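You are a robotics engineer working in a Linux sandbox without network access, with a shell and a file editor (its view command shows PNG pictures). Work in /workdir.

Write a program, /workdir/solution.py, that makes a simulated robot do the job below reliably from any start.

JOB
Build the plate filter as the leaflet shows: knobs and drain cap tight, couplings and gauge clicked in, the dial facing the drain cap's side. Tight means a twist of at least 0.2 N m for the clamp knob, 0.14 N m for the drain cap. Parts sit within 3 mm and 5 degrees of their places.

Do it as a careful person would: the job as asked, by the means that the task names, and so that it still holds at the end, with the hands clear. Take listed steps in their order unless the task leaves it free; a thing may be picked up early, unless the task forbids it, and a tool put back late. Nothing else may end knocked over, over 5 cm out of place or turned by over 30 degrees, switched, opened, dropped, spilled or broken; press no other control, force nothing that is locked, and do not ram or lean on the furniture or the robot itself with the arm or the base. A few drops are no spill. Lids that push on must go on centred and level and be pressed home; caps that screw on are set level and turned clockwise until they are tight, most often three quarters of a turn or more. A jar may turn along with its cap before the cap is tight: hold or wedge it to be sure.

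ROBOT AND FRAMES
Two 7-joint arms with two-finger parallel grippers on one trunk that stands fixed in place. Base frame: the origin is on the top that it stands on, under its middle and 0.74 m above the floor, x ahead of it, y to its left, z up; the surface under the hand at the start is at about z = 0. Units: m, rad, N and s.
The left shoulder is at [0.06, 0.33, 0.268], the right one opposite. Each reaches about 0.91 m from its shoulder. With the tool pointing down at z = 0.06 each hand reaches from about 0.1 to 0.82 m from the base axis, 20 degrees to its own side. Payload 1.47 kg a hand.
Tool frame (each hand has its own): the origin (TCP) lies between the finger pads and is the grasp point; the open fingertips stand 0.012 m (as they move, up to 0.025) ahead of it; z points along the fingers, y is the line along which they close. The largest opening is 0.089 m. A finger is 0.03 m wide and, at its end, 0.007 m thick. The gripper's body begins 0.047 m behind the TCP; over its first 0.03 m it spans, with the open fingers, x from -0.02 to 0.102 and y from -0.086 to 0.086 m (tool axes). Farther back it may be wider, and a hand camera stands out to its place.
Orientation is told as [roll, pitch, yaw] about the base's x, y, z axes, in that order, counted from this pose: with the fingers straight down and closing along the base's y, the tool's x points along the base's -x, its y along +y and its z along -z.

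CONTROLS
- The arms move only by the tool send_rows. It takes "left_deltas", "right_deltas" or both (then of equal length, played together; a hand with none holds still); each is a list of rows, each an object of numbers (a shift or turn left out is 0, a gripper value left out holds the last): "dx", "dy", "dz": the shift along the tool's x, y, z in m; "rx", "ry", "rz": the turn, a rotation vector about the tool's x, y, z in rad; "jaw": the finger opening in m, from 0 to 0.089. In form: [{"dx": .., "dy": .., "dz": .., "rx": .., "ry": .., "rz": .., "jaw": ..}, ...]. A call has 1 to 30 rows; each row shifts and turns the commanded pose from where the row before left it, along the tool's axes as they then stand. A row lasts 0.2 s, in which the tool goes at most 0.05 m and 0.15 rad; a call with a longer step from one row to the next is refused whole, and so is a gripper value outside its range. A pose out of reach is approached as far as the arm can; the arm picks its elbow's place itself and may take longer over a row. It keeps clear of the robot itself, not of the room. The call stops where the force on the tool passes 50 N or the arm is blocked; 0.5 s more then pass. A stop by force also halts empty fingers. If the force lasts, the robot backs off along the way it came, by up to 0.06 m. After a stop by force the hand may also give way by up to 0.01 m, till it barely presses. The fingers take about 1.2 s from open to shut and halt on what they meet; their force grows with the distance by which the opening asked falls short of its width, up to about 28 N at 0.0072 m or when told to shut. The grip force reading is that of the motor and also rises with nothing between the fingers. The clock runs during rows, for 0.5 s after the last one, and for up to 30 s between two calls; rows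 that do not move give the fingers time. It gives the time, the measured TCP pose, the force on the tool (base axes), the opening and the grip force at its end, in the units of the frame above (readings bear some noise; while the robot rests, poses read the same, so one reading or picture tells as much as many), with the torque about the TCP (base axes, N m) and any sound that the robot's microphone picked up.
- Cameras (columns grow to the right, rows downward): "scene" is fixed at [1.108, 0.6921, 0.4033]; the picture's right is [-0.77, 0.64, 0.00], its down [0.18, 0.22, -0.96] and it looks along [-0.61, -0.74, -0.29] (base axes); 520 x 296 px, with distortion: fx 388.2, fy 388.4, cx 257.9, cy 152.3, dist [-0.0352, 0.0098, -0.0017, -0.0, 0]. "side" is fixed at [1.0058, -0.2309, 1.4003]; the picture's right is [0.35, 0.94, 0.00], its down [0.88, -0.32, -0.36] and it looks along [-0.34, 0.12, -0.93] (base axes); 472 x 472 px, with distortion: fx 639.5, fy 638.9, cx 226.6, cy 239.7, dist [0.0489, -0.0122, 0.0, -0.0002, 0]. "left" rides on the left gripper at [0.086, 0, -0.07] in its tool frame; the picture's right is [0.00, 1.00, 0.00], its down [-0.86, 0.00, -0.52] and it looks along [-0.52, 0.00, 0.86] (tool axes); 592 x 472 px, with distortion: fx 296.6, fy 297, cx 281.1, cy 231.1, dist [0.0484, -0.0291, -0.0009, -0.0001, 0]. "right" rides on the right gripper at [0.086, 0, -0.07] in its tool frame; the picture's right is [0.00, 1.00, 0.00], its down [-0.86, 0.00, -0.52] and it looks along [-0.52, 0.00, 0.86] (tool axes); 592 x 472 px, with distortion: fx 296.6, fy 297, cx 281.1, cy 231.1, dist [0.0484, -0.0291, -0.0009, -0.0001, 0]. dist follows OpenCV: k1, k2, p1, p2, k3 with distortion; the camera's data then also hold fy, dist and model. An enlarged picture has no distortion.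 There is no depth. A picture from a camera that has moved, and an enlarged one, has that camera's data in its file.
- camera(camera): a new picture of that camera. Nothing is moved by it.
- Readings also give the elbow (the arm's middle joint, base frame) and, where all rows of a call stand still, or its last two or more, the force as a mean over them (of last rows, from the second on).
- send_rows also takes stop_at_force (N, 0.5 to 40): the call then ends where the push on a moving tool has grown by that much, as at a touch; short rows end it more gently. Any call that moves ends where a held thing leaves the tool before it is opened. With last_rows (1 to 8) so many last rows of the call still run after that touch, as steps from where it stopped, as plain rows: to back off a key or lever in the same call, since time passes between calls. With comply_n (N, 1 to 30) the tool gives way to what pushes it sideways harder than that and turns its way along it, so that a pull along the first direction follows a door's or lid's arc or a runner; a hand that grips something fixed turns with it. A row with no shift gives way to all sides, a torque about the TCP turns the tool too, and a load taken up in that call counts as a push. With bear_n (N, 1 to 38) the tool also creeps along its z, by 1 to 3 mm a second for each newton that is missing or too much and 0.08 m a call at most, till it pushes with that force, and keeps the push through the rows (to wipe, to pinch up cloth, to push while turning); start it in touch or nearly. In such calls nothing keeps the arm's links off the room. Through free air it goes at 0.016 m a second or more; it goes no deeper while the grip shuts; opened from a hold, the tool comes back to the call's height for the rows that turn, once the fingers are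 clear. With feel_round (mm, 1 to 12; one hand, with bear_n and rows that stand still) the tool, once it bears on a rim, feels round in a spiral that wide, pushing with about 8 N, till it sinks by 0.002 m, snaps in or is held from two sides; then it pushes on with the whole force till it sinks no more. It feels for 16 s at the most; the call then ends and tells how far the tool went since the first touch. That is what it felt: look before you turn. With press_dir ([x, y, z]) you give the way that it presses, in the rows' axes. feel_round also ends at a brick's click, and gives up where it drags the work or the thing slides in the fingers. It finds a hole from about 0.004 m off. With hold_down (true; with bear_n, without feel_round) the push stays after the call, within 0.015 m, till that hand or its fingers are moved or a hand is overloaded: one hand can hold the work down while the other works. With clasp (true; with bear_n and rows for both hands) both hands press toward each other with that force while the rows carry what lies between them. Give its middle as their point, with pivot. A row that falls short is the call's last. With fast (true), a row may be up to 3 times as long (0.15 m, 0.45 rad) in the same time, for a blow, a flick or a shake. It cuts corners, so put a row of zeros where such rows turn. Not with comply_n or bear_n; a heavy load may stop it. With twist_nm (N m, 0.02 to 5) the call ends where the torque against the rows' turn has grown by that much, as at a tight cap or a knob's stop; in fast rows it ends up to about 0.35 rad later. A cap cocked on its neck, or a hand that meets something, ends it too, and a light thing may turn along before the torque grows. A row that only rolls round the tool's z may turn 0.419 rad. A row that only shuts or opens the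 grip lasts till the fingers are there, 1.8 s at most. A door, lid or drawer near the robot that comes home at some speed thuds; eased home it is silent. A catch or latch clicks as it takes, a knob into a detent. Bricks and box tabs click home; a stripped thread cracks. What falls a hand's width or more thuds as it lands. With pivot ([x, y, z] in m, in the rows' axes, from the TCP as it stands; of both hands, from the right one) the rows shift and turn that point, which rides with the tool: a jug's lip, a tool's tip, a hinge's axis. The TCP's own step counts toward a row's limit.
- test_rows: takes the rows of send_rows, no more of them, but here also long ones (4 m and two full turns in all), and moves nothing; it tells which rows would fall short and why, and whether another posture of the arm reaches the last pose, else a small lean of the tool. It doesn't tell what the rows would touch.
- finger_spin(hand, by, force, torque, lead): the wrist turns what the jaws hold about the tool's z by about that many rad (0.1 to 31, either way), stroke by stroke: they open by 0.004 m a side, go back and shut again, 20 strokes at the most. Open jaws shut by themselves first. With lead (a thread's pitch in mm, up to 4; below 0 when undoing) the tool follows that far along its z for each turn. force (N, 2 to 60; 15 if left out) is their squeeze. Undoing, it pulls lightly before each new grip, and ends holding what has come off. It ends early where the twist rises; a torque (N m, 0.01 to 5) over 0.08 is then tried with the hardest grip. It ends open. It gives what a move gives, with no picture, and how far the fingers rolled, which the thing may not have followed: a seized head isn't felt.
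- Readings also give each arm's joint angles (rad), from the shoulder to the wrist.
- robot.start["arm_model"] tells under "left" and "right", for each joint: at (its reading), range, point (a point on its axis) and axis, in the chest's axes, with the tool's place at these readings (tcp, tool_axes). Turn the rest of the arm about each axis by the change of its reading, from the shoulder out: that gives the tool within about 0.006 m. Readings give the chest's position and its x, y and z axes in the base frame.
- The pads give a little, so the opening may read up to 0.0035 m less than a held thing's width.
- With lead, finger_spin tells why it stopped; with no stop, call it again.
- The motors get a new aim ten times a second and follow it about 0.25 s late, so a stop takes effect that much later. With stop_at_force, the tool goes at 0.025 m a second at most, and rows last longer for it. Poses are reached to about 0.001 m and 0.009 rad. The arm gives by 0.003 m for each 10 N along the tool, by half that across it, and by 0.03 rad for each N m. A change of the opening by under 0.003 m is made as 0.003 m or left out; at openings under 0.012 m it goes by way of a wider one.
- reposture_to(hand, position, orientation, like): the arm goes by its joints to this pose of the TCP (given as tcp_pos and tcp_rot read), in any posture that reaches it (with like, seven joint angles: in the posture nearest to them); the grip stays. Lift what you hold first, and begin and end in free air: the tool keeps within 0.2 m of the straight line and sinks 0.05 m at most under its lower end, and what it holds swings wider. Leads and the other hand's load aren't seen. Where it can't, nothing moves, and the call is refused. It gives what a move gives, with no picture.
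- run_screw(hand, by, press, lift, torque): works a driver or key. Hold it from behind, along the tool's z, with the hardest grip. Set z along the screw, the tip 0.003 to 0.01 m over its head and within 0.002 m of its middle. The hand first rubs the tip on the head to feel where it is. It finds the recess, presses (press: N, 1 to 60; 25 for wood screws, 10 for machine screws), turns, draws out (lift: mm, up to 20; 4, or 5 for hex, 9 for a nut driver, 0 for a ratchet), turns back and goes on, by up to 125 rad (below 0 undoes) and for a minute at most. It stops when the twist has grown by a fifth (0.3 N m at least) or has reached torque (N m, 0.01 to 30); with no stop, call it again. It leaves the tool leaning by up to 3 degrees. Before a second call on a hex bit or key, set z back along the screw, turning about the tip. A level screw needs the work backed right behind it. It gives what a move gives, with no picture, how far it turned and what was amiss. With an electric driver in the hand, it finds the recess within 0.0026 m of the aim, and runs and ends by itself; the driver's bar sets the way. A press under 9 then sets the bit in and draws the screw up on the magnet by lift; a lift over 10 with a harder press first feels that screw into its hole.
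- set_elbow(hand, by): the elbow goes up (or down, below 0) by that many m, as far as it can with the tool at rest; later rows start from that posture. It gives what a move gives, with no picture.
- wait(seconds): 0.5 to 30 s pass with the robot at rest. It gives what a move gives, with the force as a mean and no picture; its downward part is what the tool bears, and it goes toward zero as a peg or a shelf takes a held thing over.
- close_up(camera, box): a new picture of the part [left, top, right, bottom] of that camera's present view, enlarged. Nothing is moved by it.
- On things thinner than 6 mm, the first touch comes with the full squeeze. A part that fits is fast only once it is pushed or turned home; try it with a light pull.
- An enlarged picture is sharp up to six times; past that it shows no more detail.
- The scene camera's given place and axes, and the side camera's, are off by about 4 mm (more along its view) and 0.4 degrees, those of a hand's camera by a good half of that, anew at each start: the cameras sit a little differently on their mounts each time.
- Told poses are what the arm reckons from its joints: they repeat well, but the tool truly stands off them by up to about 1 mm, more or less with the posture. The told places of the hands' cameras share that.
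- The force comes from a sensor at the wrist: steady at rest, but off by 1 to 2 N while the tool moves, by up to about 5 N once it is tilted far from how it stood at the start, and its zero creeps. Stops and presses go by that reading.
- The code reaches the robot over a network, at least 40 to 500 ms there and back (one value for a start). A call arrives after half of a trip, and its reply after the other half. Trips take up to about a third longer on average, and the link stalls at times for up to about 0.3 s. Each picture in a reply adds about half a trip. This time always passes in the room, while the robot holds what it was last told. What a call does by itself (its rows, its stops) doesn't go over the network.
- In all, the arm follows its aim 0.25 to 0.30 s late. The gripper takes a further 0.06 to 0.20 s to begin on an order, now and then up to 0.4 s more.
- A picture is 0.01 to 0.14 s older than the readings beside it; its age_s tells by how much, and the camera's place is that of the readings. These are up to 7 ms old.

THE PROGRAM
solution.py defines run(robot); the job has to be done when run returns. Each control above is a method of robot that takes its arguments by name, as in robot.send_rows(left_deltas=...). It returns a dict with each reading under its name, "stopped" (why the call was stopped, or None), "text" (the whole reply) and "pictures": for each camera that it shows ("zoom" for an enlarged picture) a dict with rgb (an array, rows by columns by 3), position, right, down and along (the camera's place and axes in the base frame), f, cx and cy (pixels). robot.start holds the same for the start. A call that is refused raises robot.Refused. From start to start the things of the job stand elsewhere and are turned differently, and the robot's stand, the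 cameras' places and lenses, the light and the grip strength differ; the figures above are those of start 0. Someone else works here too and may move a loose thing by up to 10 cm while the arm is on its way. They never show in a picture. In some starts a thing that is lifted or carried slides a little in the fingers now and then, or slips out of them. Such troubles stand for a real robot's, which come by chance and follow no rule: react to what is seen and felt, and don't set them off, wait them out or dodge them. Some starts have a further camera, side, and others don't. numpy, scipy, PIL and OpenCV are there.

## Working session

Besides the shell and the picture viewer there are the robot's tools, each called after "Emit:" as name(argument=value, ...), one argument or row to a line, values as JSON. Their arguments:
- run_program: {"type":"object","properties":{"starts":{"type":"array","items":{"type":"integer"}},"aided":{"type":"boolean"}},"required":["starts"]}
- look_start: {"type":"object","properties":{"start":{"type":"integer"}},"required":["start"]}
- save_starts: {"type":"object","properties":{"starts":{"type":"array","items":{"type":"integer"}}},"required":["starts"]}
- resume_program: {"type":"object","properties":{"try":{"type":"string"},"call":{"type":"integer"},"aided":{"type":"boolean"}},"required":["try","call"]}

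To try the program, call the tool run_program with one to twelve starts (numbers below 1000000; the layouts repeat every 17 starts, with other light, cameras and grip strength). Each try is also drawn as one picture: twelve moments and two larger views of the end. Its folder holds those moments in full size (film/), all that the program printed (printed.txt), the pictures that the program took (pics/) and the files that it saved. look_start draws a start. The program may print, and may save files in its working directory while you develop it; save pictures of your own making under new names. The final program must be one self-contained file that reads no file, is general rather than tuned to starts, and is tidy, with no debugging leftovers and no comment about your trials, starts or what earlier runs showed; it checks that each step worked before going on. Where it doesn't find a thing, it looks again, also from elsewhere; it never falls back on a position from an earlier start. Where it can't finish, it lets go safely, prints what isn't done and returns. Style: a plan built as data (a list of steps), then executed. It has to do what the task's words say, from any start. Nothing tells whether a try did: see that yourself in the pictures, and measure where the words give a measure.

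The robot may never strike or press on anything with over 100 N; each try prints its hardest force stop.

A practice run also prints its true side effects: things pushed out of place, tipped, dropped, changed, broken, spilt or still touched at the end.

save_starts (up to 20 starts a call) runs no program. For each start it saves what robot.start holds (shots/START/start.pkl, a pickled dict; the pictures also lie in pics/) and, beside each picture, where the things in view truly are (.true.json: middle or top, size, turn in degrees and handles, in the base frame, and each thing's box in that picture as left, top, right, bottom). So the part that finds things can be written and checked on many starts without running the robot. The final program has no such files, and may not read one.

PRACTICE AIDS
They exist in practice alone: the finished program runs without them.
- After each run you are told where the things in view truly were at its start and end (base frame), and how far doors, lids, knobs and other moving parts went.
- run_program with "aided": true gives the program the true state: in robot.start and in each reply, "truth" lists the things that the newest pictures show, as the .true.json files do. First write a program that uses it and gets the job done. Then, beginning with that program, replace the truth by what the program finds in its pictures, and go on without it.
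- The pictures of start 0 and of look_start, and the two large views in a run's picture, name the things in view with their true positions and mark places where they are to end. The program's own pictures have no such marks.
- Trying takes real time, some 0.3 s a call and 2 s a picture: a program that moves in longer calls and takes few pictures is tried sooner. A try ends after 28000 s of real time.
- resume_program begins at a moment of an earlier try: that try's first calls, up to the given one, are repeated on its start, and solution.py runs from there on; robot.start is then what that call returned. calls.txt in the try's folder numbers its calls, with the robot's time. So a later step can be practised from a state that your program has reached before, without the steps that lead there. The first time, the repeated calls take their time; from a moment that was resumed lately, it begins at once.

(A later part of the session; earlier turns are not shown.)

```bash
cd /workdir; cat src/g_bench.py src/h_routes.py
```

```text
# ---------------------------------------------------------------- the bench: what is where, and getting about

CLEARANCE = 12 * MM
STANDING = np.array([1.5 * MM, 1.5 * MM, 0.4 * MM, 0.001, 0.001, 0.02])
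SURE = 0.5


def overhead(yaw, lean=0.35):
    """The tool's axes with its camera toward a heading; the default lean makes the camera look straight down."""
    return tool_axes(yaw, lean * np.cross(-Z, heading(yaw)))


def eye_of(tool):
    return apply(tool, CAMERA)


class Bench:
    def __init__(self, robot):
        self.arms = [Arm(robot, "left"), Arm(robot, "right")]
        self.base = self.mat = self.leaflet = None
        self.loose, self.built, self.mistakes, self.lost = [], [], [], []

    def things(self, without=None):
        parts = [(p.kind.shape, p.pose) for p in self.loose + self.built if p is not without]
        return [(BASE, self.base), *parts]

    def clutter(self, without=None):
        boards = [self.leaflet] if self.leaflet is not None else [self.mat @ at(-140, y) for y in (-200, 200)]
        room = [(ROOM, self.mat), (MAT_SHAPE, self.mat)] + [(LEAFLET, board @ LEAFLET_LEAN) for board in boards]
        return Clutter(room + self.things(without))

    def set_base(self, pose):
        """Take note of where the base stands now; what is built on it goes along."""
        level = frame(axes_from(Z, pose[:3, 1]), (*pose[:2, 3], self.mat[2, 3]))
        for part in self.built:
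            part.pose = level @ inverse(self.base) @ part.pose
        self.base = level

    def built_at(self, kind, seat):
        """The part that has been put in a seat, if any."""
        place, within = apply(self.base, seat[:3, 3]), (0.01 if kind.family in ("plate", "pad") else 0.02)
        return next((p for p in self.built if p.kind is kind and np.linalg.norm(p.pose[:3, 3] - place) < within), None)

    # ---- moving

    def park(self, arm):
        if apart(arm.pose, arm.parking)[0] > 0.03:
            self.travel(arm, arm.parking, OPEN)
        if abs(arm.joints[2]) > 0.3:
            arm.reposture(arm.parking)

    def go(self, arm, goal, jaw=None):
        """Up, across and down to a pose, with the other arm out of the way."""
        for each in self.arms:
            if each is not arm or abs(arm.joints[2]) > 1.0 and not arm.load and apart(arm.pose, goal)[0] > 0.14:
                self.park(each)
        self.travel(arm, goal, jaw)

    def travel(self, arm, goal, jaw):
        clutter, opening = self.clutter(), max(arm.opening, jaw or 0)
        for height in np.arange(0.06, 0.42, 0.02):
            a, b = (raised(pose, max(height - pose[2, 3], 0)) for pose in (arm.aim, goal))
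            if all(clutter.gaps(arm, pose, opening, arm.load)[0] > CLEARANCE for pose in [a, *arm.between(a, b, 0.015, 0.15)]):
                break
        if jaw is not None and jaw > arm.opening and apart(a, arm.aim)[0] > 0.01:
            arm.move(a)
        if apart(arm.aim, goal)[0] > 0.06 or apart(arm.aim, goal)[1] > 0.4:
            if not arm.can_follow([a, b, goal]):
                arm.move(raised(a, max(0.3 - a[2, 3], 0)))
                a = b = raised(b, max(0.25 - b[2, 3], 0))
                arm.reposture(b)
        arm.move(a, b, goal, jaw=jaw, pause=1)
        if np.any(np.greater(apart(arm.pose, goal), (5 * MM, 0.05))):
            arm.shunned.append(goal)
            raise Trouble(f"the {arm.side} hand did not get to where it was sent")

    # ---- looking

    def viewpoints(self, arm, point, distance, near, without=None):
        """Clear poses from which an arm's camera sees a point, those most like another pose first."""
        clutter, hiding, yaw = self.clutter(), self.clutter(without), yaw_and_lean(near[:3, :3])[0]
        poses = [looking_at(point, overhead(yaw + spin, lean), distance + farther)
                 for spin in spread(12) for lean in (0.35, 0, -0.3) for farther in (0, 0.06)]
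        costs = [arm.strain(pose) + 0.3 * abs(arm.roll_at(pose) - arm.roll_at(near)) + 0.4 * apart(pose, near)[1]
                 + 5 * (np.linalg.norm(eye_of(pose) - point) - distance) for pose in poses]
        for k in np.argsort(costs):
            if np.isfinite(costs[k]) and clutter.gaps(arm, poses[k], OPEN, arm.load)[0] > CLEARANCE + 3 * MM:
                if hiding.in_sight(point, eye_of(poses[k])):
                    yield poses[k]

    def look_from(self, arm, pose, point, radius, without=None, jaw=OPEN):
        self.go(arm, pose, jaw)
        view = arm.look(point, radius)
        view.in_the_way = self.things(without)
        return view

    def look_twice(self, arm, point, radius, near, without=None, distance=0.17, jaw=OPEN):
        """Pictures of a place from two sides; the hand ends up turned much like a given pose."""
        poses = self.viewpoints(arm, point, distance, near, without)
        last = next(poses, None)
        if last is None:
            raise Trouble("no view of the place")
        aside = itertools.islice((p for p in poses if angle_between(eye_of(p) - point, eye_of(last) - point) > 0.45), 4)
        first = sorted(aside, key=lambda pose: abs(arm.roll_at(pose) - arm.roll))[:1]
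        return [self.look_from(arm, pose, point, radius, without, jaw) for pose in (*first, last)]

    def nearest_arm(self, point):
        return min(self.arms, key=lambda arm: flat_distance(arm.shoulder, point))

    # ---- finding the base and the parts

    def locate_base(self):
        arm, other = self.arms
        for each in self.arms:
            each.move(raised(each.aim, max(0.33 - each.aim[2, 3], 0)), jaw=OPEN)
        other.move(other.parking)
        height, width = arm.lens["rgb"].shape[:2]
        for x, y, yaw in ((0.53, 0.03, 0), (0.5, 0.03, -0.8), (0.45, -0.12, -0.4), (0.55, 0.2, 0), (0.4, 0.1, 0.5)):
            arm.move(looking_at(np.array([x, y, 0]), overhead(yaw), 0.41))
            views = [arm.picture([0.15 * width, 0, 0.85 * width, 0.7 * height]), *arm.panorama()]
            base, score = find_base(views)
            if score > SURE:
                self.base = self.mat = frame(axes_from(Z, base[:3, 1]), (*base[:2, 3], MAT_THICKNESS * MM))
                return
        raise Trouble("the base is not to be seen")

    def recover_base(self, arm):
        """Find the base afresh, from farther off. Gives how it has moved."""
        before, middle = self.base, apply(self.base, (0.03, 0, 0.04))
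        views = self.look_twice(arm, middle, 0.17, arm.pose, distance=0.28, jaw=None)
        for view in views:
            view.in_the_way = [(arm.load.kind.shape, view.tool @ arm.load.pose)] if arm.load else []
        guesses = [pose for pose in (before, find_base(views)[0]) if pose is not None]
        base, score = max((fit(BASE, guess, views, STANDING * (4, 4, 1, 1, 1, 3)) for guess in guesses), key=lambda f: f[1])
        if score < SURE - 0.15:
            raise Trouble("the base is not to be seen")
        self.set_base(base)
        return self.base @ inverse(before)

    def calibrate(self, arm):
        """Learn how a hand's camera sits on its mount, from pictures of the base taken all round."""
        middle = apply(self.base, (0.02, 0, 0.04))
        ahead = np.arctan2(*(middle - arm.shoulder)[1::-1])
        views = []
        for spin, leans in sorted(((-2.3, (0.6, 0.35)), (-1.2, (0, 0.35)), (0, (0.65, 0.35)), (1.2, (0, 0.35)), (2.3, (0.2, 0.35))),
                                  key=lambda look: -look[0] * np.sign(arm.roll or 1)):
            poses = [looking_at(middle, overhead(ahead + spin, lean), 0.28) for lean in leans]
            views += [self.look_from(arm, pose, middle, 0.115, jaw=OPEN) for pose in poses if arm.strain(pose) < 1.5][:1]
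        for view in views:
            view.in_the_way = []
        base, _ = fit(BASE, self.base, views, STANDING * (3, 3, 1, 1, 1, 2), COARSE[:2])
        base, score = fit(BASE, base, views, STANDING, COARSE, calibrate=True)
        if len(views) < 3 or score < SURE:
            raise Trouble(f"the {arm.side} camera gives no clear picture of the base")
        arm.mount_error, arm.gains = inverse(views[0].told) @ views[0].camera, mat_gains(views, self.mat)
        self.set_base(base)
        self.mat = self.base

    def scan(self, arm, height=0.36, offset=0.0):
        """Pictures of an arm's side of the bench, taken from straight above."""
        places = [apply(self.mat, (0.03 + offset, y + offset, 0)) for y in np.linspace(-0.37, 0.41, 7)]
        views = []
        for place in sorted((p for p in places if self.nearest_arm(p) is arm), key=lambda p: arm.sign * p[1]):
            poses = [looking_at(place, overhead(yaw), height) for yaw in (-np.pi / 2, np.pi / 2)]
            pose = min(poses, key=lambda p: arm.strain(p) + 0.3 * abs(arm.roll_at(p) - arm.roll))
            self.go(arm, raised(pose, max(0.05 - self.clutter().gaps(arm, pose, OPEN)[0] - 0.02, 0) * 3), OPEN)
            views += arm.panorama()
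        return views

    def survey(self):
        self.locate_base()
        views = []
        for arm in self.arms:
            self.calibrate(arm)
            views += self.scan(arm)
        self.leaflet = find_leaflet(views, self.mat)
        self.take_stock(views)
        if self.missing():
            self.take_stock([view for arm in self.arms[::-1] for view in self.scan(arm, 0.3, 0.04)])

    def missing(self):
        return [kind for kind in KINDS.values() if sum(p.kind is kind for p in self.loose + self.built) < kind.count]

    def take_stock(self, views):
        """Look in these pictures for the parts whose places aren't known."""
        for view in views:
            view.in_the_way = [(BASE, self.base)] + [(p.kind.shape, p.pose) for p in self.built]
        for part in find_parts(views, self.missing(), self.base, self.leaflet, self.loose + self.built):
            doubted = any(p.kind is part.kind and flat_distance(p.middle, part.middle) < 0.01 and part.score < p.score + 0.1
                          for p in self.mistakes)
            if part.kind in self.missing() and not doubted:
                self.loose.append(part)

    def search_round(self, place):
        """Look for what is missing about the place where it was last known to be."""
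        arm, place = self.nearest_arm(place), np.array([*place[:2], self.mat[2, 3]])
        views, eyes = [], []
        for pose in self.viewpoints(arm, place + Z * 0.05, 0.27, arm.pose):
            if all(np.linalg.norm(eye_of(pose) - eye) > 0.13 for eye in eyes):
                self.go(arm, pose, OPEN)
                views += arm.panorama()
                eyes.append(eye_of(pose))
            if len(eyes) == 3:
                break
        self.take_stock(views)

    def stock_of(self, kind):
        """The loose parts of a kind, after a search for any that are lost."""
        while self.lost:
            self.search_round(self.lost.pop())
        for height, offset in ((0.33, 0.0), (0.27, -0.04)):
            if not any(p.kind is kind for p in self.loose):
                self.take_stock([view for arm in self.arms for view in self.scan(arm, height, offset)])
        parts = [p for p in self.loose if p.kind is kind]
        if not parts:
            raise Hopeless(f"no {kind.name} is to be seen")
        return parts

    def examine(self, arm, part, near, jaw):
        """Measure a loose part from close by. Gives False, and forgets it, if it isn't there."""
        kind = part.kind
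        views = self.look_twice(arm, part.middle, kind.shape.reach + 0.02, near, part, jaw=jaw)
        level = apply(part.pose, kind.shape.skin)[:, 2].min()
        guesses = (part.pose, recognise(kind, part.middle, views, level, 0.014).pose)
        seen = max((measure(kind, guess, views) for guess in guesses), key=lambda p: p.score)
        if seen.score < SURE:
            self.loose.remove(part)
            self.mistakes.append(part)
            self.lost.append(part.middle)
            return False
        part.pose, part.score = levelled(seen.pose), seen.score
        return True


# ---------------------------------------------------------------- choosing how a part gets to its place

LET_GO_ABOVE = {"pad": 2.6 * MM, "coupling": 6 * MM, "gauge": 4 * MM}      # the fingers needn't fit lower than this


@dataclass(eq=False)
class Route:
    """One hand takes a part up and puts it down: in its seat, or else on the mat."""
    part: Part
    pick: Hold
    put: Hold
    seat: np.ndarray
    final: bool
    cost: float


def pick_hold(clutter, arm, grip, kind, pose):
    return best_hold(clutter, arm, grip, pose, spins_of(kind, pose), (WIDE, NARROW))


def picks(clutter, arms, kind, pose, grips):
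    holds = (pick_hold(clutter, arm, g, kind, pose) for arm in arms for g in grips)
    return sorted(filter(None, holds), key=lambda hold: hold.cost + hold.grip.cost)


def seat_hold(clutter, arm, grip, kind, seat, picked_at):
    """The hold that puts a part in its seat: a knob with room left to turn it, the gauge facing the right way."""
    def bias(spin):
        if kind.family == "knob":
            return 0.5 * abs(arm.roll_at(spun(seat, spin) @ grip.tool) + 2.0)
        return 2 * (kind.family == "gauge") * angle_between(heading(spin), heading(picked_at))
    spins = spread(24) if kind.family in ("knob", "gauge") else SPINS[kind.family]
    return best_hold(clutter, arm, grip, raised(seat, LET_GO_ABOVE.get(kind.family, 0)), picked_at + spins, (NARROW,), bias)


def direct_route(bench, part, seat, arms):
    kind, clutter, best = part.kind, bench.clutter(part), None
    for pick in picks(clutter, arms, kind, squared_up(kind, part.pose), GRIPS[kind.family]):
        cost = pick.cost + pick.grip.cost
        if best and cost > best.cost - 0.3:
            break
        put = seat_hold(clutter, pick.arm, pick.grip, kind, seat, pick.spin)
        if put and (not best or cost + put.cost < best.cost):
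            best = Route(part, pick, put, seat, True, cost + put.cost)
    return best


def free_spots(bench, clutter, kind):
    """Places on the mat with room for a part, well apart; first those that both arms reach with ease."""
    grid = itertools.product(range(MAT[0] + 35, MAT[1] - 34, 12), range(MAT[2] + 35, MAT[3] - 34, 12), [0])
    grid = apply(bench.mat, np.array(list(grid)) * MM)
    grid = grid[clutter.distance(grid + Z * 4 * MM) > 3 * MM]
    standing = clutter.cloud[clutter.cloud[:, 2] > bench.mat[2, 3] + 2 * MM]
    room = KDTree(standing[:, :2]).query(grid[:, :2])[0] - kind.shape.reach
    stretch = np.max([np.linalg.norm(grid - arm.shoulder, axis=1) for arm in bench.arms], axis=0)
    spots = []
    for k in np.argsort(stretch - 4 * np.minimum(room, 0.03)):
        if room[k] > 5 * MM and all(flat_distance(grid[k], spot) > 0.045 for spot in spots):
            spots.append(grid[k])
    return spots


def lying_at(kind, R, spot):
    pose = resting(kind, R, spot, spot[2] + 0.5 * MM)
    return squared_up(kind, shifted(pose, (spot - apply(pose, kind.shape.middle)) * (1, 1, 0)))


def best_few(holds, count):
    """The first few holds of each arm, with the hand leant in as many ways as there are."""
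    chosen = {}
    for hold in holds:
        chosen.setdefault(hold.arm, {}).setdefault(tuple(hold.grip.tool[:3, 0].round(2)), hold)
    return [hold for ways in chosen.values() for hold in list(ways.values())[:count]]


def detour(bench, part, seat, arms):
    """A route to a spot on the mat from which the part can go on to its seat, or else lies nearer to upright."""
    kind, clutter = part.kind, bench.clutter(part)
    firsts = best_few(picks(clutter, arms, kind, squared_up(kind, part.pose), GRIPS[kind.family] + SPARE_GRIPS.get(kind.family, [])), 4)
    lasts = (seat_hold(clutter, arm, g, kind, seat, np.pi * (kind.family == "gauge")) for arm in bench.arms for g in GRIPS[kind.family])
    lasts = best_few(sorted(filter(None, lasts), key=lambda hold: hold.cost + hold.grip.cost), 2)
    routes = []
    for spot in free_spots(bench, clutter, kind)[:14] if firsts else ():
        for R in rests(kind):
            pose = lying_at(kind, R, spot)
            if tilt_of(pose) > tilt_of(part.pose) + 0.6 and kind.family not in ("coupling", "gauge"):
                continue
            onward = ((last, pick_hold(clutter, last.arm, last.grip, kind, pose)) for last in lasts)
            righted = 20 if tilt_of(pose) < tilt_of(part.pose) - 0.9 else np.inf
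            rest = min((last.cost + last.grip.cost + pick.cost for last, pick in onward if pick), default=righted)
            for pick in firsts if rest < min((route.cost for route in routes), default=np.inf) else ():
                put = best_hold(clutter, pick.arm, pick.grip, pose, spins_of(kind, pose), (NARROW,))
                if put:
                    routes.append(Route(part, pick, put, pose, False, rest + pick.cost + pick.grip.cost + put.cost))
        if any(route.cost < 3 for route in routes):
            break
    return min(routes, key=lambda route: route.cost, default=None)


DETOUR_COST = 2.0


def best_route(bench, parts, seat, arms):
    """The easiest way for one of these parts toward a seat."""
    routes = [route for part in parts if (route := direct_route(bench, part, seat, arms))]
    if min((route.cost for route in routes), default=np.inf) > DETOUR_COST + 2:
        routes += [route for part in parts if (route := detour(bench, part, seat, arms))]
    if not routes:
        raise Trouble(f"there is no clear way to take the {parts[0].kind.name} to its place")
    return min(routes, key=lambda route: route.cost + DETOUR_COST * (not route.final))
```

```bash
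cd /workdir; cat src/i_carry.py src/j_fasten.py src/k_plan.py
```

```text
# ---------------------------------------------------------------- carrying a part to its seat

SQUEEZE = {"pad": 4 * MM}
SHORT = {"plate": 1.8 * MM, "head": 2 * MM, "pad": 4 * MM, "knob": 1.5 * MM, "cap": 2.5 * MM,
         "coupling": PLUG * MM - 5 * MM, "gauge": PLUG * MM - 5 * MM}     # a part that gets this near its seat is in it
IN_HAND = np.array([1.5 * MM, 0.7 * MM, 1.0 * MM, 0.01, 0.05, 0.03])
NUDGES = [0 * X] + [radius * heading(angle) for radius in (0.7 * MM, 1.3 * MM) for angle in np.radians([0, 180, 120, 300, 60, 240])]
TOUCH = 3.5


def reach_down(bench, arm, tool, opening, above=0.035):
    """Bring the open fingers down to a pose, feeling for anything in their way."""
    bench.go(arm, raised(tool, above), opening)
    arm.settle(raised(tool, above))
    for _ in range(2):
        if arm.move(tool, shift=4 * MM, stop_at_force=TOUCH + 1) or arm.height_over(tool) < 1.5 * MM:
            return
    arm.shunned.append(tool)
    raise Trouble("something is in the fingers' way")


def withdraw(arm, opening, by=0.035):
    arm.load = None
    arm.set_jaw(opening)
    arm.move(raised(arm.aim, by), shift=12 * MM)


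def take(bench, part, hold):
    arm, width = hold.arm, hold.grip.width
    reach_down(bench, arm, hold.tool, hold.opening)
    arm.set_jaw(width - SQUEEZE.get(part.kind.family, 7.5 * MM))
    if not -3 * MM < arm.opening - width < 3.5 * MM:
        arm.shunned.append(hold.tool)
        raise Trouble(f"the fingers missed the {part.kind.name}")
    held = inverse(arm.pose) @ squared_up(part.kind, part.pose)
    bench.loose.remove(part)
    arm.load = Part(part.kind, shifted(held, -Y * apply(held, part.kind.shape.middle)[1]))
    arm.move(raised(arm.aim, 0.03), shift=10 * MM)


def check_load(bench, arm):
    """Measure how the load sits in the fingers now."""
    kind, pose = arm.load.kind, arm.pose @ arm.load.pose
    view = arm.look(apply(pose, kind.shape.middle), kind.shape.reach + 0.008)
    view.in_the_way = bench.things()
    axes = arm.pose[:3, :3]
    best = fit(kind.shape, pose, [view], IN_HAND, COARSE[1:], axes)
    for shift, pivot in itertools.product((0, 4 * MM, -4 * MM), (0, 0.2, -0.2)) if best[1] < SURE + 0.1 else ():
        guess = arm.pose @ frame(turn(Y * pivot), X * shift) @ arm.load.pose
        trial = fit(kind.shape, guess, [view], 2 * IN_HAND, COARSE, axes)
        if trial[1] > best[1] + 0.05:
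            best = trial
    if best[1] > SURE - 0.1:
        arm.load.pose = inverse(arm.pose) @ best[0]


def check_base(bench, arm, place):
    """Measure the base as the hand's camera sees it from here. Gives how that differs from what was known."""
    view = arm.look(place, 0.1)
    view.in_the_way = bench.things()[1:] + ([(arm.load.kind.shape, arm.pose @ arm.load.pose)] if arm.load else [])
    base, score = fit(BASE, bench.base, [view], STANDING, COARSE[1:])
    if score < SURE - 0.1:
        return bench.recover_base(arm)
    change = base @ inverse(bench.base)
    bench.set_base(base)
    return change


def lower(arm, tool, short):
    """Lower the load gently; where it catches, try again a hair to one side. Gives whether it got there."""
    for nudge in NUDGES:
        goal = shifted(tool, nudge - Z * 0.5 * MM)
        if nudge.any():
            arm.move(raised(goal, arm.height_over(goal) + 1.2 * MM), shift=2 * MM)
        arm.move(goal, shift=3 * MM, stop_at_force=TOUCH)
        if arm.height_over(tool) < short:
            return True
    return False


def put_down(bench, route):
    """Line the load up over its seat by eye and lower it there. The fingers stay shut."""
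    arm, kind = route.put.arm, route.part.kind
    seat = spun(route.seat, route.put.spin - route.pick.spin)
    on_rods = route.final and kind.family in ("plate", "head")
    above = bench.base[2, 3] + (ROD_TOP + 8) * MM - seat[2, 3] if on_rods else 0.022
    bench.go(arm, raised(spun(route.seat, route.put.spin) @ route.put.grip.tool, above))
    for _ in range(3):
        check_load(bench, arm)
        if route.final:
            seat = check_base(bench, arm, seat[:3, 3]) @ seat
        tool = seat @ inverse(arm.load.pose)
        if apart(tool, route.put.tool)[1] > 0.1 and bench.clutter().gaps(arm, tool, route.put.opening)[0] < 0:
            raise Trouble(f"the {kind.name} has turned in the fingers")
        if apart(raised(tool, above), arm.pose)[0] > 0.01:
            bench.go(arm, raised(tool, above))
            continue
        arm.settle(raised(tool, above))
        if lower(arm, tool, SHORT[kind.family] if route.final else 4 * MM):
            return
        arm.move(raised(arm.aim, above - arm.height_over(tool)), shift=8 * MM)
    raise Trouble(f"the {kind.name} would not go down into place")


def let_go(arm, parts, width):
    part = Part(arm.load.kind, arm.pose @ arm.load.pose)
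    parts.append(part)
    withdraw(arm, width + NARROW)
    return part


def off_seat(kind, pose, seat):
    """How far a part is from its seat: across, in height and in tilt."""
    return flat_distance(pose[:3, 3], seat[:3, 3]), pose[2, 3] - seat[2, 3], tilt_of(pose)


def sight(bench, arm, part, twice=False):
    """Measure a part on the filter."""
    point, radius, slack = part.middle, part.kind.shape.reach + 0.012, LOOSE * (0.3, 0.3, 0.3, 0.2, 0.2, 1)
    if twice:
        views = bench.look_twice(arm, point, radius, arm.pose, part)
    else:
        pose = next(bench.viewpoints(arm, point, 0.17, arm.pose, part), arm.pose)
        views = [bench.look_from(arm, pose, point, radius, part)]
    return measure(part.kind, part.pose, views, COARSE, slack), views


def is_seated(seen, seat):
    across, height, tilt = off_seat(seen.kind, seen.pose, seat)
    if seen.kind.family in ("coupling", "gauge"):
        return seen.score > SURE - 0.1 and across < 3 * MM and height < SHORT["gauge"] + 2 * MM and tilt < 0.3
    return seen.score > SURE - 0.1 and across < 2.2 * MM and abs(height) < 2.2 * MM and tilt < 0.05 + 0.07 * (seen.kind.family == "cap")


def confirm_seated(bench, arm, part, seat):
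    """See that a part that was let go of lies in its seat. If not, it counts as loose again."""
    for twice in (False, True):
        seen, views = sight(bench, arm, part, twice)
        if is_seated(seen, seat):
            part.pose = seen.pose
            return
    bench.built.remove(part)
    seen = max(seen, recognise(part.kind, part.middle, views, seat[2, 3], 0.012), key=lambda p: p.score)
    if seen.score > SURE:
        bench.loose.append(seen)
    else:
        bench.lost.append(part.middle)
    raise Trouble(f"the {part.kind.name} did not stay in its seat")


def choose_route(bench, kind, seat):
    """The way for a part of this kind, planned anew once the part has been seen from close by."""
    for _ in range(5):
        route = best_route(bench, bench.stock_of(kind), seat, bench.arms)
        arm, part = route.pick.arm, route.part
        if bench.examine(arm, part, route.pick.tool, max(route.pick.opening, 0.05)):
            try:
                return best_route(bench, [part], seat, [arm])
            except Trouble:
                continue
    raise Trouble(f"no {kind.name} could be reached")


def bring(bench, kind, seat):
    """Get a part into its seat, by way of the mat if need be. Gives the route, with the part still held."""
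    for _ in range(4):
        route = choose_route(bench, kind, bench.base @ seat)
        take(bench, route.part, route.pick)
        put_down(bench, route)
        if route.final:
            return route
        let_go(route.put.arm, bench.loose, route.put.grip.width)
    raise Trouble(f"the {kind.name} won't lie so that it can be fitted")


def lay_aside(bench, arm):
    """Put the load down on a free spot of the mat, turned as it would rest there."""
    kind, clutter = arm.load.kind, bench.clutter()
    now = arm.pose @ arm.load.pose
    hold = Grip(inverse(arm.load.pose), arm.opening, 0)
    for spot in free_spots(bench, clutter, kind):
        for R in sorted(rests(kind), key=lambda R: np.linalg.norm(rotvec_of(R.T @ now[:3, :3]))):
            pose = lying_at(kind, R, spot)
            put = best_hold(clutter, arm, hold, pose, spins_of(kind, pose), (NARROW,))
            if put and put.cost < 2.5:
                bench.go(arm, raised(put.tool, 0.022))
                arm.move(raised(put.tool, -2 * MM), shift=3 * MM, stop_at_force=TOUCH)
                let_go(arm, bench.loose, arm.opening)
                return
    raise Trouble(f"there is no room to put the {kind.name} down")


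def clear_hands(bench, trouble):
    """After trouble: get the hands up and empty, and note where things may have gone astray."""
    for arm in bench.arms:
        if apart(arm.pose, arm.parking)[0] < 0.03:
            continue
        if arm.load and not isinstance(trouble, Slipped):
            try:
                lay_aside(bench, arm)
                continue
            except Slipped:
                pass
        if arm.load or trouble.args[0].startswith("something"):
            bench.lost.append(arm.pose[:3, 3])
        withdraw(arm, max(arm.opening, arm.jaw + 7.5 * MM) + NARROW)


# ---------------------------------------------------------------- screwing down and pressing home

PITCH = 1.25 * MM
KNOB_TWIST, CAP_TWIST = 0.36, 0.26      # N m, with a margin over what counts as tight
KNOB_GRIP = GRIPS["knob"][0]
FLAT = np.pi / 3


def roll(arm, angle, step=0.349, **options):
    """Turn the hand about its own z. Gives False if the twist ended that early."""
    count = int(np.ceil(abs(angle) / step - 1e-6))
    aim = spun(arm.aim, angle)
    if count and not arm.send([{"rz": angle / count}] * count, **options):
        return False
    if apart(aim, arm.pose)[0] < 1.5 * MM:
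        arm.aim = aim
    return True


def upright_on(seat, pose):
    """A pose on a seat's axis, with the height and the turn of another."""
    return frame(axes_from(Z, pose[:3, 1]), (*seat[:2, 3], pose[2, 3]))


def knob_tool(arm, knob, wanted_roll):
    """The pose that holds a knob across its flats with the wrist rolled no less than wanted, and least so."""
    tools = [spun(knob.pose, spin) @ KNOB_GRIP.tool for spin in SPINS["knob"]]
    return min(tools, key=lambda tool: (arm.roll_at(tool) - wanted_roll) % (2 * np.pi))


def turn_knob(bench, arm, knob, angle, limit, step):
    """Turn a knob clockwise by up to an angle, in one stroke. Gives whether it resisted with the twist given."""
    tool = knob_tool(arm, knob, max(-ROLL_LIMIT, min(-angle / 2 - FLAT / 2, arm.roll - FLAT)))
    if apart(tool, arm.pose)[0] < 4 * MM:
        roll(arm, FLAT * np.round((arm.roll_at(tool) - arm.roll) / FLAT))
        arm.settle(tool)
    else:
        reach_down(bench, arm, tool, KNOB_GRIP.width + WIDE, 0.022)
    zero, before = arm.twist, arm.pose
    arm.set_jaw(KNOB_GRIP.width - 8 * MM)
    if abs(arm.opening - KNOB_GRIP.width) > 3.5 * MM:
        raise Trouble("the fingers missed the knob")
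    free = roll(arm, min(angle, ROLL_LIMIT - arm.roll), step, twist_nm=max(limit - (arm.twist - zero), 0.05))
    resisted = not free or arm.twist - zero > 0.8 * limit
    turned = (yaw_and_lean(before[:3, :3])[0] - yaw_and_lean(arm.pose[:3, :3])[0] + 0.2) % (2 * np.pi) - 0.2
    knob.pose = raised(spun(knob.pose, -turned), -PITCH * turned / (2 * np.pi))
    arm.set_jaw(KNOB_GRIP.width + 10 * MM)
    return resisted


def measure_knob(bench, arm, knob, seat):
    """See how far down a knob is on its rod, and how it is turned."""
    withdraw(arm, KNOB_GRIP.width + WIDE, 0.03)
    for twice in (False, True):
        seen, _ = sight(bench, arm, knob, twice)
        across, _, tilt = off_seat(knob.kind, seen.pose, seat)
        if seen.score > SURE - 0.1 and across < 2.5 * MM and tilt < 0.15:
            knob.pose = upright_on(seat, seen.pose)
            return
    bench.built.remove(knob)
    bench.lost.append(knob.middle)
    raise Trouble("the knob is not on its rod")


def start_knob(bench, kind, seat):
    """Set a knob on its rod and run it down till it is nearly on the head."""
    knob = bench.built_at(kind, seat)
    if knob is None:
        arm = bring(bench, kind, seat).put.arm
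        roll(arm, FLAT * np.floor((ROLL_LIMIT - arm.roll) / FLAT), bear_n=3)
        knob = Part(kind, upright_on(bench.base @ seat, arm.pose @ arm.load.pose))
        knob.pose[2, 3] = (bench.base @ seat)[2, 3] - 0.8 * PITCH
        bench.built.append(knob)
        arm.load = None
        arm.set_jaw(KNOB_GRIP.width + 10 * MM)
    else:
        arm = bench.nearest_arm(knob.middle)
    goal = bench.base[2, 3] + (HEAD_SEAT + HEAD_THICKNESS + 2.3) * MM
    for _ in range(3):
        resisted = False
        while not resisted and knob.pose[2, 3] > goal + 0.15 * MM:
            angle = (knob.pose[2, 3] - goal) / PITCH * 2 * np.pi
            resisted = turn_knob(bench, arm, knob, min(angle, 5 * FLAT), 0.3, 0.349)
        measure_knob(bench, arm, knob, bench.base @ seat)
        if knob.pose[2, 3] < goal + 0.7 * MM:
            return
    raise Trouble("the knob does not run down its rod")


def tighten_knobs(bench):
    """Tighten the two knobs by turns, so that the head stays level, till both resist."""
    knobs = [part for part in bench.built if part.kind.family == "knob"]
    arm = bench.nearest_arm(bench.base[:3, 3])
    firm = 0
    for knob in itertools.islice(itertools.cycle(knobs[::-1]), 50):
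        firm = firm + 1 if turn_knob(bench, arm, knob, 1.5, KNOB_TWIST, 0.15) else 0
        if firm == 3:
            break
    else:
        raise Trouble("the knobs do not get tight")
    for knob in knobs:
        measure_knob(bench, arm, knob, knob.pose)
        if knob.pose[2, 3] > bench.base[2, 3] + (HEAD_SEAT + HEAD_THICKNESS + 2.5) * MM:
            raise Trouble("a knob is stuck above the head")


def cap_stroke(bench, cap):
    """The arm and the longest clear run of tool poses, a clockwise turn of the cap, that the stack leaves room for."""
    clutter, best = bench.clutter(cap), (None, [], np.inf)
    for arm, hold in itertools.product(bench.arms, CAP_TURNING_GRIPS):
        run = []
        for spin in np.arange(1.5, -1.51, -0.1):
            tool = frame(bench.base[:3, :3] @ turn(Z * spin), cap.pose[:3, 3]) @ hold.tool
            clear = arm.strain(tool) < 1.3 and clutter.gaps(arm, tool, hold.width + NARROW)[0] > 3 * MM
            run = run + [tool] if clear and (not run or abs(arm.roll_at(tool) - arm.roll_at(run[-1])) < 1) else []
            cost = hold.cost + 8 / max(len(run), 0.1) + max(map(arm.strain, run[::4]), default=0)
            if len(run) > 3 and cost < best[2]:
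                best = arm, run, cost
    if best[0] is None:
        raise Trouble("there is no room to turn the drain cap")
    return best[:2]


CAP_TURNING_GRIPS = [grip(25.7, h, lean=lean, camera=camera, cost=0.1 * abs(h - 6) + 0.01 * lean)
                     for lean, h in ((0, 7), (12, 7), (20, 7), (28, 7), (36, 7)) for camera in (0, 180)]


def tighten_cap(bench, kind, seat):
    """Turn the cap down stroke by stroke, with the hand leaning away from the stack, till it resists twice over."""
    cap, width = bench.built_at(kind, seat), CAP_TURNING_GRIPS[0].width
    cap.pose = upright_on(bench.base @ seat, cap.pose)
    arm, run = cap_stroke(bench, cap)
    bench.go(arm, raised(run[0], 0.03), width + WIDE)
    change = check_base(bench, arm, cap.middle)
    run = [change @ tool for tool in run]
    reach_down(bench, arm, run[0], width + NARROW, 0.03)
    firm, turned = 0, 0.0
    while firm < 2:
        if turned > 10 * np.pi:
            raise Trouble("the drain cap does not get tight")
        zero = arm.twist
        arm.set_jaw(width - 8 * MM)
        if abs(arm.opening - width) > 3 * MM:
            raise Trouble("the fingers missed the drain cap")
        free = arm.move(*(raised(tool, -MM) for tool in run[1:]), twist_nm=max(CAP_TWIST - (arm.twist - zero), 0.05))
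        firm = 0 if free else firm + 1
        arm.set_jaw(width + NARROW)
        reached = min(range(len(run)), key=lambda k: apart(run[k], arm.pose)[1])
        turned += 0.1 * max(reached, 1)
        run = [raised(tool, -0.1 * reached * PITCH / (2 * np.pi)) for tool in run]
        if firm < 2:
            arm.move(*run[reached::-1])
    withdraw(arm, width + NARROW)
    confirm_seated(bench, arm, cap, bench.base @ seat)


PRESS_GRIPS = {"coupling": (10.0, 28.8), "gauge": (18.0, 52.0)}      # width, and height of the fingertips (mm)
PRESS_FORCE = 40


def press_home(bench, kind, seat):
    pass


# ---------------------------------------------------------------- the plan

HEAD_SEAT = PEDESTAL_TOP + 5 * LAYER
ATTEMPTS = 6


def seat_at(x, y, z):
    return frame(p=np.array([x, y, z]) * MM)


def fit_part(bench, kind, seat):
    """Lay a part in its seat and see that it stays there."""
    arm, part = bench.nearest_arm(apply(bench.base, seat[:3, 3])), bench.built_at(kind, seat)
    if part is None:
        put = bring(bench, kind, seat).put
        arm, part = put.arm, let_go(put.arm, bench.built, put.grip.width)
    confirm_seated(bench, arm, part, bench.base @ seat)


@dataclass
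class Step:
    outcome: str
    action: callable
    part: str = None
    seat: np.ndarray = None

    def do(self, bench):
        self.action(bench, *((KINDS[self.part], self.seat) if self.part else ()))


def make_plan():
    """The leaflet's steps. Seats are told from the base: x toward the drain, y along the rods."""
    plan = [Step("bench surveyed", Bench.survey)]
    layers = (("feed", "coarse"), ("drain", "coarse"), ("feed", "fine"), ("drain", "fine"), ("feed", "fine"))
    for k, (plate, pad) in enumerate(layers):
        height = PEDESTAL_TOP + k * LAYER
        plan += [Step(f"layer {k + 1}: {plate} plate on the rods", fit_part, f"{plate} plate", seat_at(0, 0, height)),
                 Step(f"layer {k + 1}: {pad} pad in its plate", fit_part, f"{pad} pad", seat_at(0, 0, height + PLATE_FLOOR))]
    red, blue = (seat_at(PORT_X, side * PORT_SPAN, PORT_TOP - PLUG) for side in (-1, 1))
    gauge = seat_at(0, 0, HEAD_SEAT + HEAD_TOP - PLUG)
    return plan + [
        Step("head on the stack", fit_part, "head", seat_at(0, 0, HEAD_SEAT)),
        Step("first knob on its rod", start_knob, "knob", seat_at(0, -ROD_SPAN, ROD_TOP - 2.5)),
        Step("second knob on its rod", start_knob, "knob", seat_at(0, ROD_SPAN, ROD_TOP - 2.5)),
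        Step("knobs tight", tighten_knobs),
        Step("drain cap on the drain", fit_part, "drain cap", seat_at(PORT_X, 0, BASE_TOP + 3)),
        Step("drain cap tight", tighten_cap, "drain cap", seat_at(PORT_X, 0, BASE_TOP + 1.5)),
        Step("red coupling in its port", fit_part, "red coupling", red),
        Step("red coupling clicked in", press_home, "red coupling", red),
        Step("blue coupling in its port", fit_part, "blue coupling", blue),
        Step("blue coupling clicked in", press_home, "blue coupling", blue),
        Step("gauge in the head", fit_part, "gauge", gauge),
        Step("gauge clicked in, its dial toward the drain cap", press_home, "gauge", gauge),
    ]


def execute(bench, step):
    """Do a step, trying again after trouble. Gives the last trouble if it can't be done."""
    for _ in range(ATTEMPTS):
        try:
            step.do(bench)
            return None
        except Trouble as error:
            trouble = error
            print(f"{step.outcome}: {trouble}")
            clear_hands(bench, trouble)
            if isinstance(trouble, Hopeless):
                break
    return trouble


def run(robot):
    bench, plan = Bench(robot), make_plan()
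    for k, step in enumerate(plan):
        if execute(bench, step):
            print("Not done:", "; ".join(step.outcome for step in plan[k:]))
            break
    else:
        print("The plate filter is built.")
    for arm in bench.arms:
        bench.park(arm)
```

```bash
cd /workdir; cat trace.py.txt ex.py solution.py build.py mont.py; ls runs runs/027_start0 | head -80
```

```text
import sys,glob,time,pickle,os,functools,traceback,copy
np.set_printoptions(precision=4,suppress=True,linewidth=200)
_out=open('dbg.txt','w'); _T0=time.time()
class _S: calls=0; clock=0; depth=0; truth=[]; nfit=0; pics=0
def P(*a): print('%4d %5.0f %4.0f'%(_S.calls,_S.clock,time.time()-_T0),' '*_S.depth+' '.join(str(x) for x in a),file=_out,flush=True)
def fp(T):
    return '(%.1f %.1f %.1f|t%.1f y%.1f)'%(*(T[:3,3]*1000),np.degrees(tilt_of(T)),np.degrees(np.arctan2(T[1,1],T[0,1]))-90)
def ft(T):
    yaw,lean=yaw_and_lean(T[:3,:3]); return '(%.1f %.1f %.1f|y%.3f l%.3f,%.3f)'%(*(T[:3,3]*1000),yaw,*lean[:2])
def show(a,tag=''):
    l=a.reply; h=a.side
    ex=[x[:200] for x in l['text'].split('\n') if x and not x.startswith(('left','right','chest','clock'))]
    ex=[x.split('; the commanded')[0].replace('the force on the tool changed by as much as was asked','FORCE') for x in ex]
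    P(f"{tag} {h[0]}{ft(a.pose)} r{a.roll:.2f} q3 {a.joints[2]:.1f} F{a.force} T{a.twist} w{a.opening*1000:.1f}",ex or '')
class Counted:
    def __init__(s,robot,calls=0): s.r=robot; s.start=robot.start; s.Refused=robot.Refused; _S.calls=calls
    def __getattr__(s,n):
        f=getattr(s.r,n)
        def g(**k):
            _S.calls+=1
            r=f(**k); _S.clock=r.get('clock',_S.clock)
            if n=='close_up': _S.pics+=1
            if n=='test_rows' and 'fall short' in r['text']: P('TEST',r['text'][:300])
            if n=='reposture_to' and abs(abs(k['position'][1])-0.47)>0.001: P('REPOSTURE')
            return r
        return g
def truth_of(robot,cam='scene'): return robot.camera(camera=cam).get('truth',[])
def near(T,p):
    t=min(T,key=lambda t:np.linalg.norm(np.array(t['centre'])-p)); return {k:v for k,v in t.items() if k not in('box','size')}
def _wrap(owner,name,after=None,before=None):
    f=getattr(owner,name) if owner else globals()[name]
    @functools.wraps(f)
    def g(*a,**k):
        if before: before(*a,**k)
        _S.depth+=1; t=time.process_time()
        try: r=f(*a,**k)
        finally: _S.depth-=1
        if after: after(r,time.process_time()-t,*a,**k)
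        return r
    if owner: setattr(owner,name,g)
    else: globals()[name]=g
def _draw(v,shape,pose):
    im=v.rgb.copy(); m=EdgeMatch(shape,pose,v,0.001)
    if m.count:
        px,_=v.project(apply(pose,m.points)); vote=m.pull(pose,0.0003)[2]
        for p,w in zip(px,vote): cv2.circle(im,tuple(int(round(x)) for x in p),1,(0,255,255) if w>0.4 else (255,0,255),-1)
    return im
os.makedirs('fits',exist_ok=True)
def _keep(tag,shape,pose,views):
    cv2.imwrite('fits/%04d_%s.jpg'%(_S.calls,tag.replace(' ','_')),np.hstack([_draw(v,shape,pose) for v in views[:3]])[...,::-1])
def _fit(r,t,shape,pose,views,*a,**k):
    who=sys._getframe(2).f_code.co_name
    if who=='<genexpr>': who=sys._getframe(3).f_code.co_name
    if who in('check_load','check_base','calibrate','recover_base'):
        d=(apply(r[0],shape.middle)-apply(pose,shape.middle))*1000; rv=np.degrees(rotvec_of(r[0][:3,:3]@pose[:3,:3].T))
        P(who,'%.2f'%r[1],fp(r[0]),'d',d.round(1),'rot',rv.round(1)); _keep(who,shape,r[0],views)
_wrap(None,'fit',_fit)
def _measure(r,t,kind,guess,views,*a,**k):
    who=sys._getframe(2).f_code.co_name
    if who=='<genexpr>': who=sys._getframe(3).f_code.co_name
    if who in('examine','sight'):
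        P(who,kind.name,'%.2f'%r.score,fp(r.pose),'d',((r.middle-apply(guess,kind.shape.middle))*1000).round(1),'nv',len(views)); _keep(who+kind.name,kind.shape,r.pose,views)
_wrap(None,'measure',_measure)
def _send(r,t,a,rows,**k):
    if k or not r or VERBOSE or (len(rows)==1 and list(rows[0])==['jaw'] and rows[0]['jaw']<a.opening-0.001) or 'sound' in a.reply['text']: show(a,'send%d %s'%(len(rows),k or ''))
VERBOSE=False
_wrap(Arm,'send',_send)
def _route(r,t,*a):
    if r:
        h=lambda h:'%s%s c%.2f r%.1f o%.0f'%(h.arm.side[0],ft(h.tool),h.cost,h.arm.roll_at(h.tool),h.opening*1000)
        P('ROUTE' if r.final else 'DETOUR',r.part.kind.name,fp(r.part.pose),'pick',h(r.pick),'put',h(r.put),'g%.2f cpu%.1f'%(r.pick.grip.cost,t))
_wrap(None,'best_route',_route)
def _stock(r,t,b,views):
    P('stock cpu%.1f'%t,'MISSING',[k.name for k in b.missing()],'; '.join('%s %.2f %s'%(p.kind.name,p.score,fp(p.pose)) for p in b.loose))
    vs=[copy.copy(v) for v in views]
    for v in vs: v.maps=v.labels=v.tones=None; v.in_the_way=[]
    pickle.dump(([vars(v) for v in vs],b.base,b.leaflet),open('stock%04d.pkl'%_S.calls,'wb'))
_wrap(Bench,'take_stock',_stock)
_wrap(Bench,'calibrate',lambda r,t,b,a:P('mount',(a.mount_error[:3,3]*1000).round(1),np.degrees(rotvec_of(a.mount_error[:3,:3])).round(2),a.gains))
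_wrap(None,'find_leaflet',lambda r,t,*a:P('leaflet',r is not None and fp(r),'cpu%.1f'%t))
_wrap(None,'find_base',lambda r,t,*a:P('find_base',r[0] is not None and fp(r[0]),r[1]))
_wrap(None,'clear_hands',before=lambda b,tr:P('TROUBLE',repr(tr)))
def checkpoint(b,k):
    st=dict(calls=_S.calls,base=b.base,mat=b.mat,leaflet=b.leaflet,loose=[(p.kind.name,p.pose,p.score) for p in b.loose],built=[(p.kind.name,p.pose,p.score) for p in b.built],
            arms=[dict(mount_error=a.mount_error,gains=a.gains,jaw=a.jaw) for a in b.arms])
    pickle.dump(st,open('step%02d.pkl'%k,'wb'))
def restore(b,st):
    b.base,b.mat,b.leaflet=st['base'],st['mat'],st['leaflet']
    b.loose,b.built=([Part(KINDS[n],p,s) for n,p,s in st[key]] for key in('loose','built'))
    for a,d in zip(b.arms,st['arms']): vars(a).update(d)
def resumed(robot):
    d=pickle.load(open('/workdir/shots/0/start.pkl','rb'))
    robot.start.setdefault('arm_model',d['arm_model'])
    robot.start.setdefault('pictures',{})
    for h in('left','right'): robot.start['pictures'].setdefault(h,d['pictures'][h])
def drive(robot,steps=None,state=None):
    st=state and pickle.load(open('/workdir/runs/'+state,'rb'))
    if st: resumed(robot)
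    b=Bench(Counted(robot,st['calls'] if st else 0)); plan=make_plan()
    if st: restore(b,st)
    for k in steps if steps is not None else range(len(plan)):
        checkpoint(b,k); P('=== STEP',k,plan[k].outcome)
        try:
            if execute(b,plan[k]): P('GAVE UP'); break
        except Exception: P(traceback.format_exc()); print('CRASH',k); break
    else: checkpoint(b,k+1); P('=== DONE')
    return b
# experiment helper: loads all src, adds tracing, checkpoints
import sys,glob,time,pickle,os,functools,traceback,copy
sys.path.insert(0,'/workdir')
for _f in sorted(glob.glob('/workdir/src/*.py')): exec(compile(open(_f).read(),_f,'exec'))
exec(open('/workdir/trace.py.txt').read())
exec(open('/workdir/ex.py').read())
def run(robot):
    drive(robot,range(3,18),'024_start0/step03.pkl')
import glob,sys
src=''.join(open(f).read() for f in sorted(glob.glob('/workdir/src/*.py')))
open('/workdir/solution.py','w').write(src)
print(src.count('\n'),'lines')
import sys,glob
from PIL import Image
def mont(files,out,cols=3,scale=1.0):
    ims=[Image.open(f).convert('RGB') for f in files]
    w=int(max(i.size[0] for i in ims)*scale);h=int(max(i.size[1] for i in ims)*scale)
    W=Image.new('RGB',(w*cols,h*((len(ims)+cols-1)//cols)))
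    for k,i in enumerate(ims):
        if scale!=1: i=i.resize((int(i.size[0]*scale),int(i.size[1]*scale)),Image.LANCZOS)
        W.paste(i,((k%cols)*w,(k//cols)*h))
    W.save(out)
if __name__=='__main__':
    mont(sys.argv[4:],sys.argv[1],int(sys.argv[2]),float(sys.argv[3]))
runs:
002_start8
003_start0
004_start1
005_start0
006_start0
008_start21
009_start0
010_start0
011_start0
012_start0
013_start0
014_start0
015_start0
016_start0
017_start0
018_start0
019_start17
020_start17
021_start0
022_start17
023_start0
024_start0
025_start0
026_start0
027_start0

runs/027_start0:
calls.txt
dbg.txt
film
film.png
fits
pics
printed.txt
solution.py
step03.pkl
step04.pkl
step05.pkl
step06.pkl
step07.pkl
step08.pkl
step09.pkl
step10.pkl
step11.pkl
step12.pkl
step13.pkl
step14.pkl
step15.pkl
step16.pkl
step17.pkl
```

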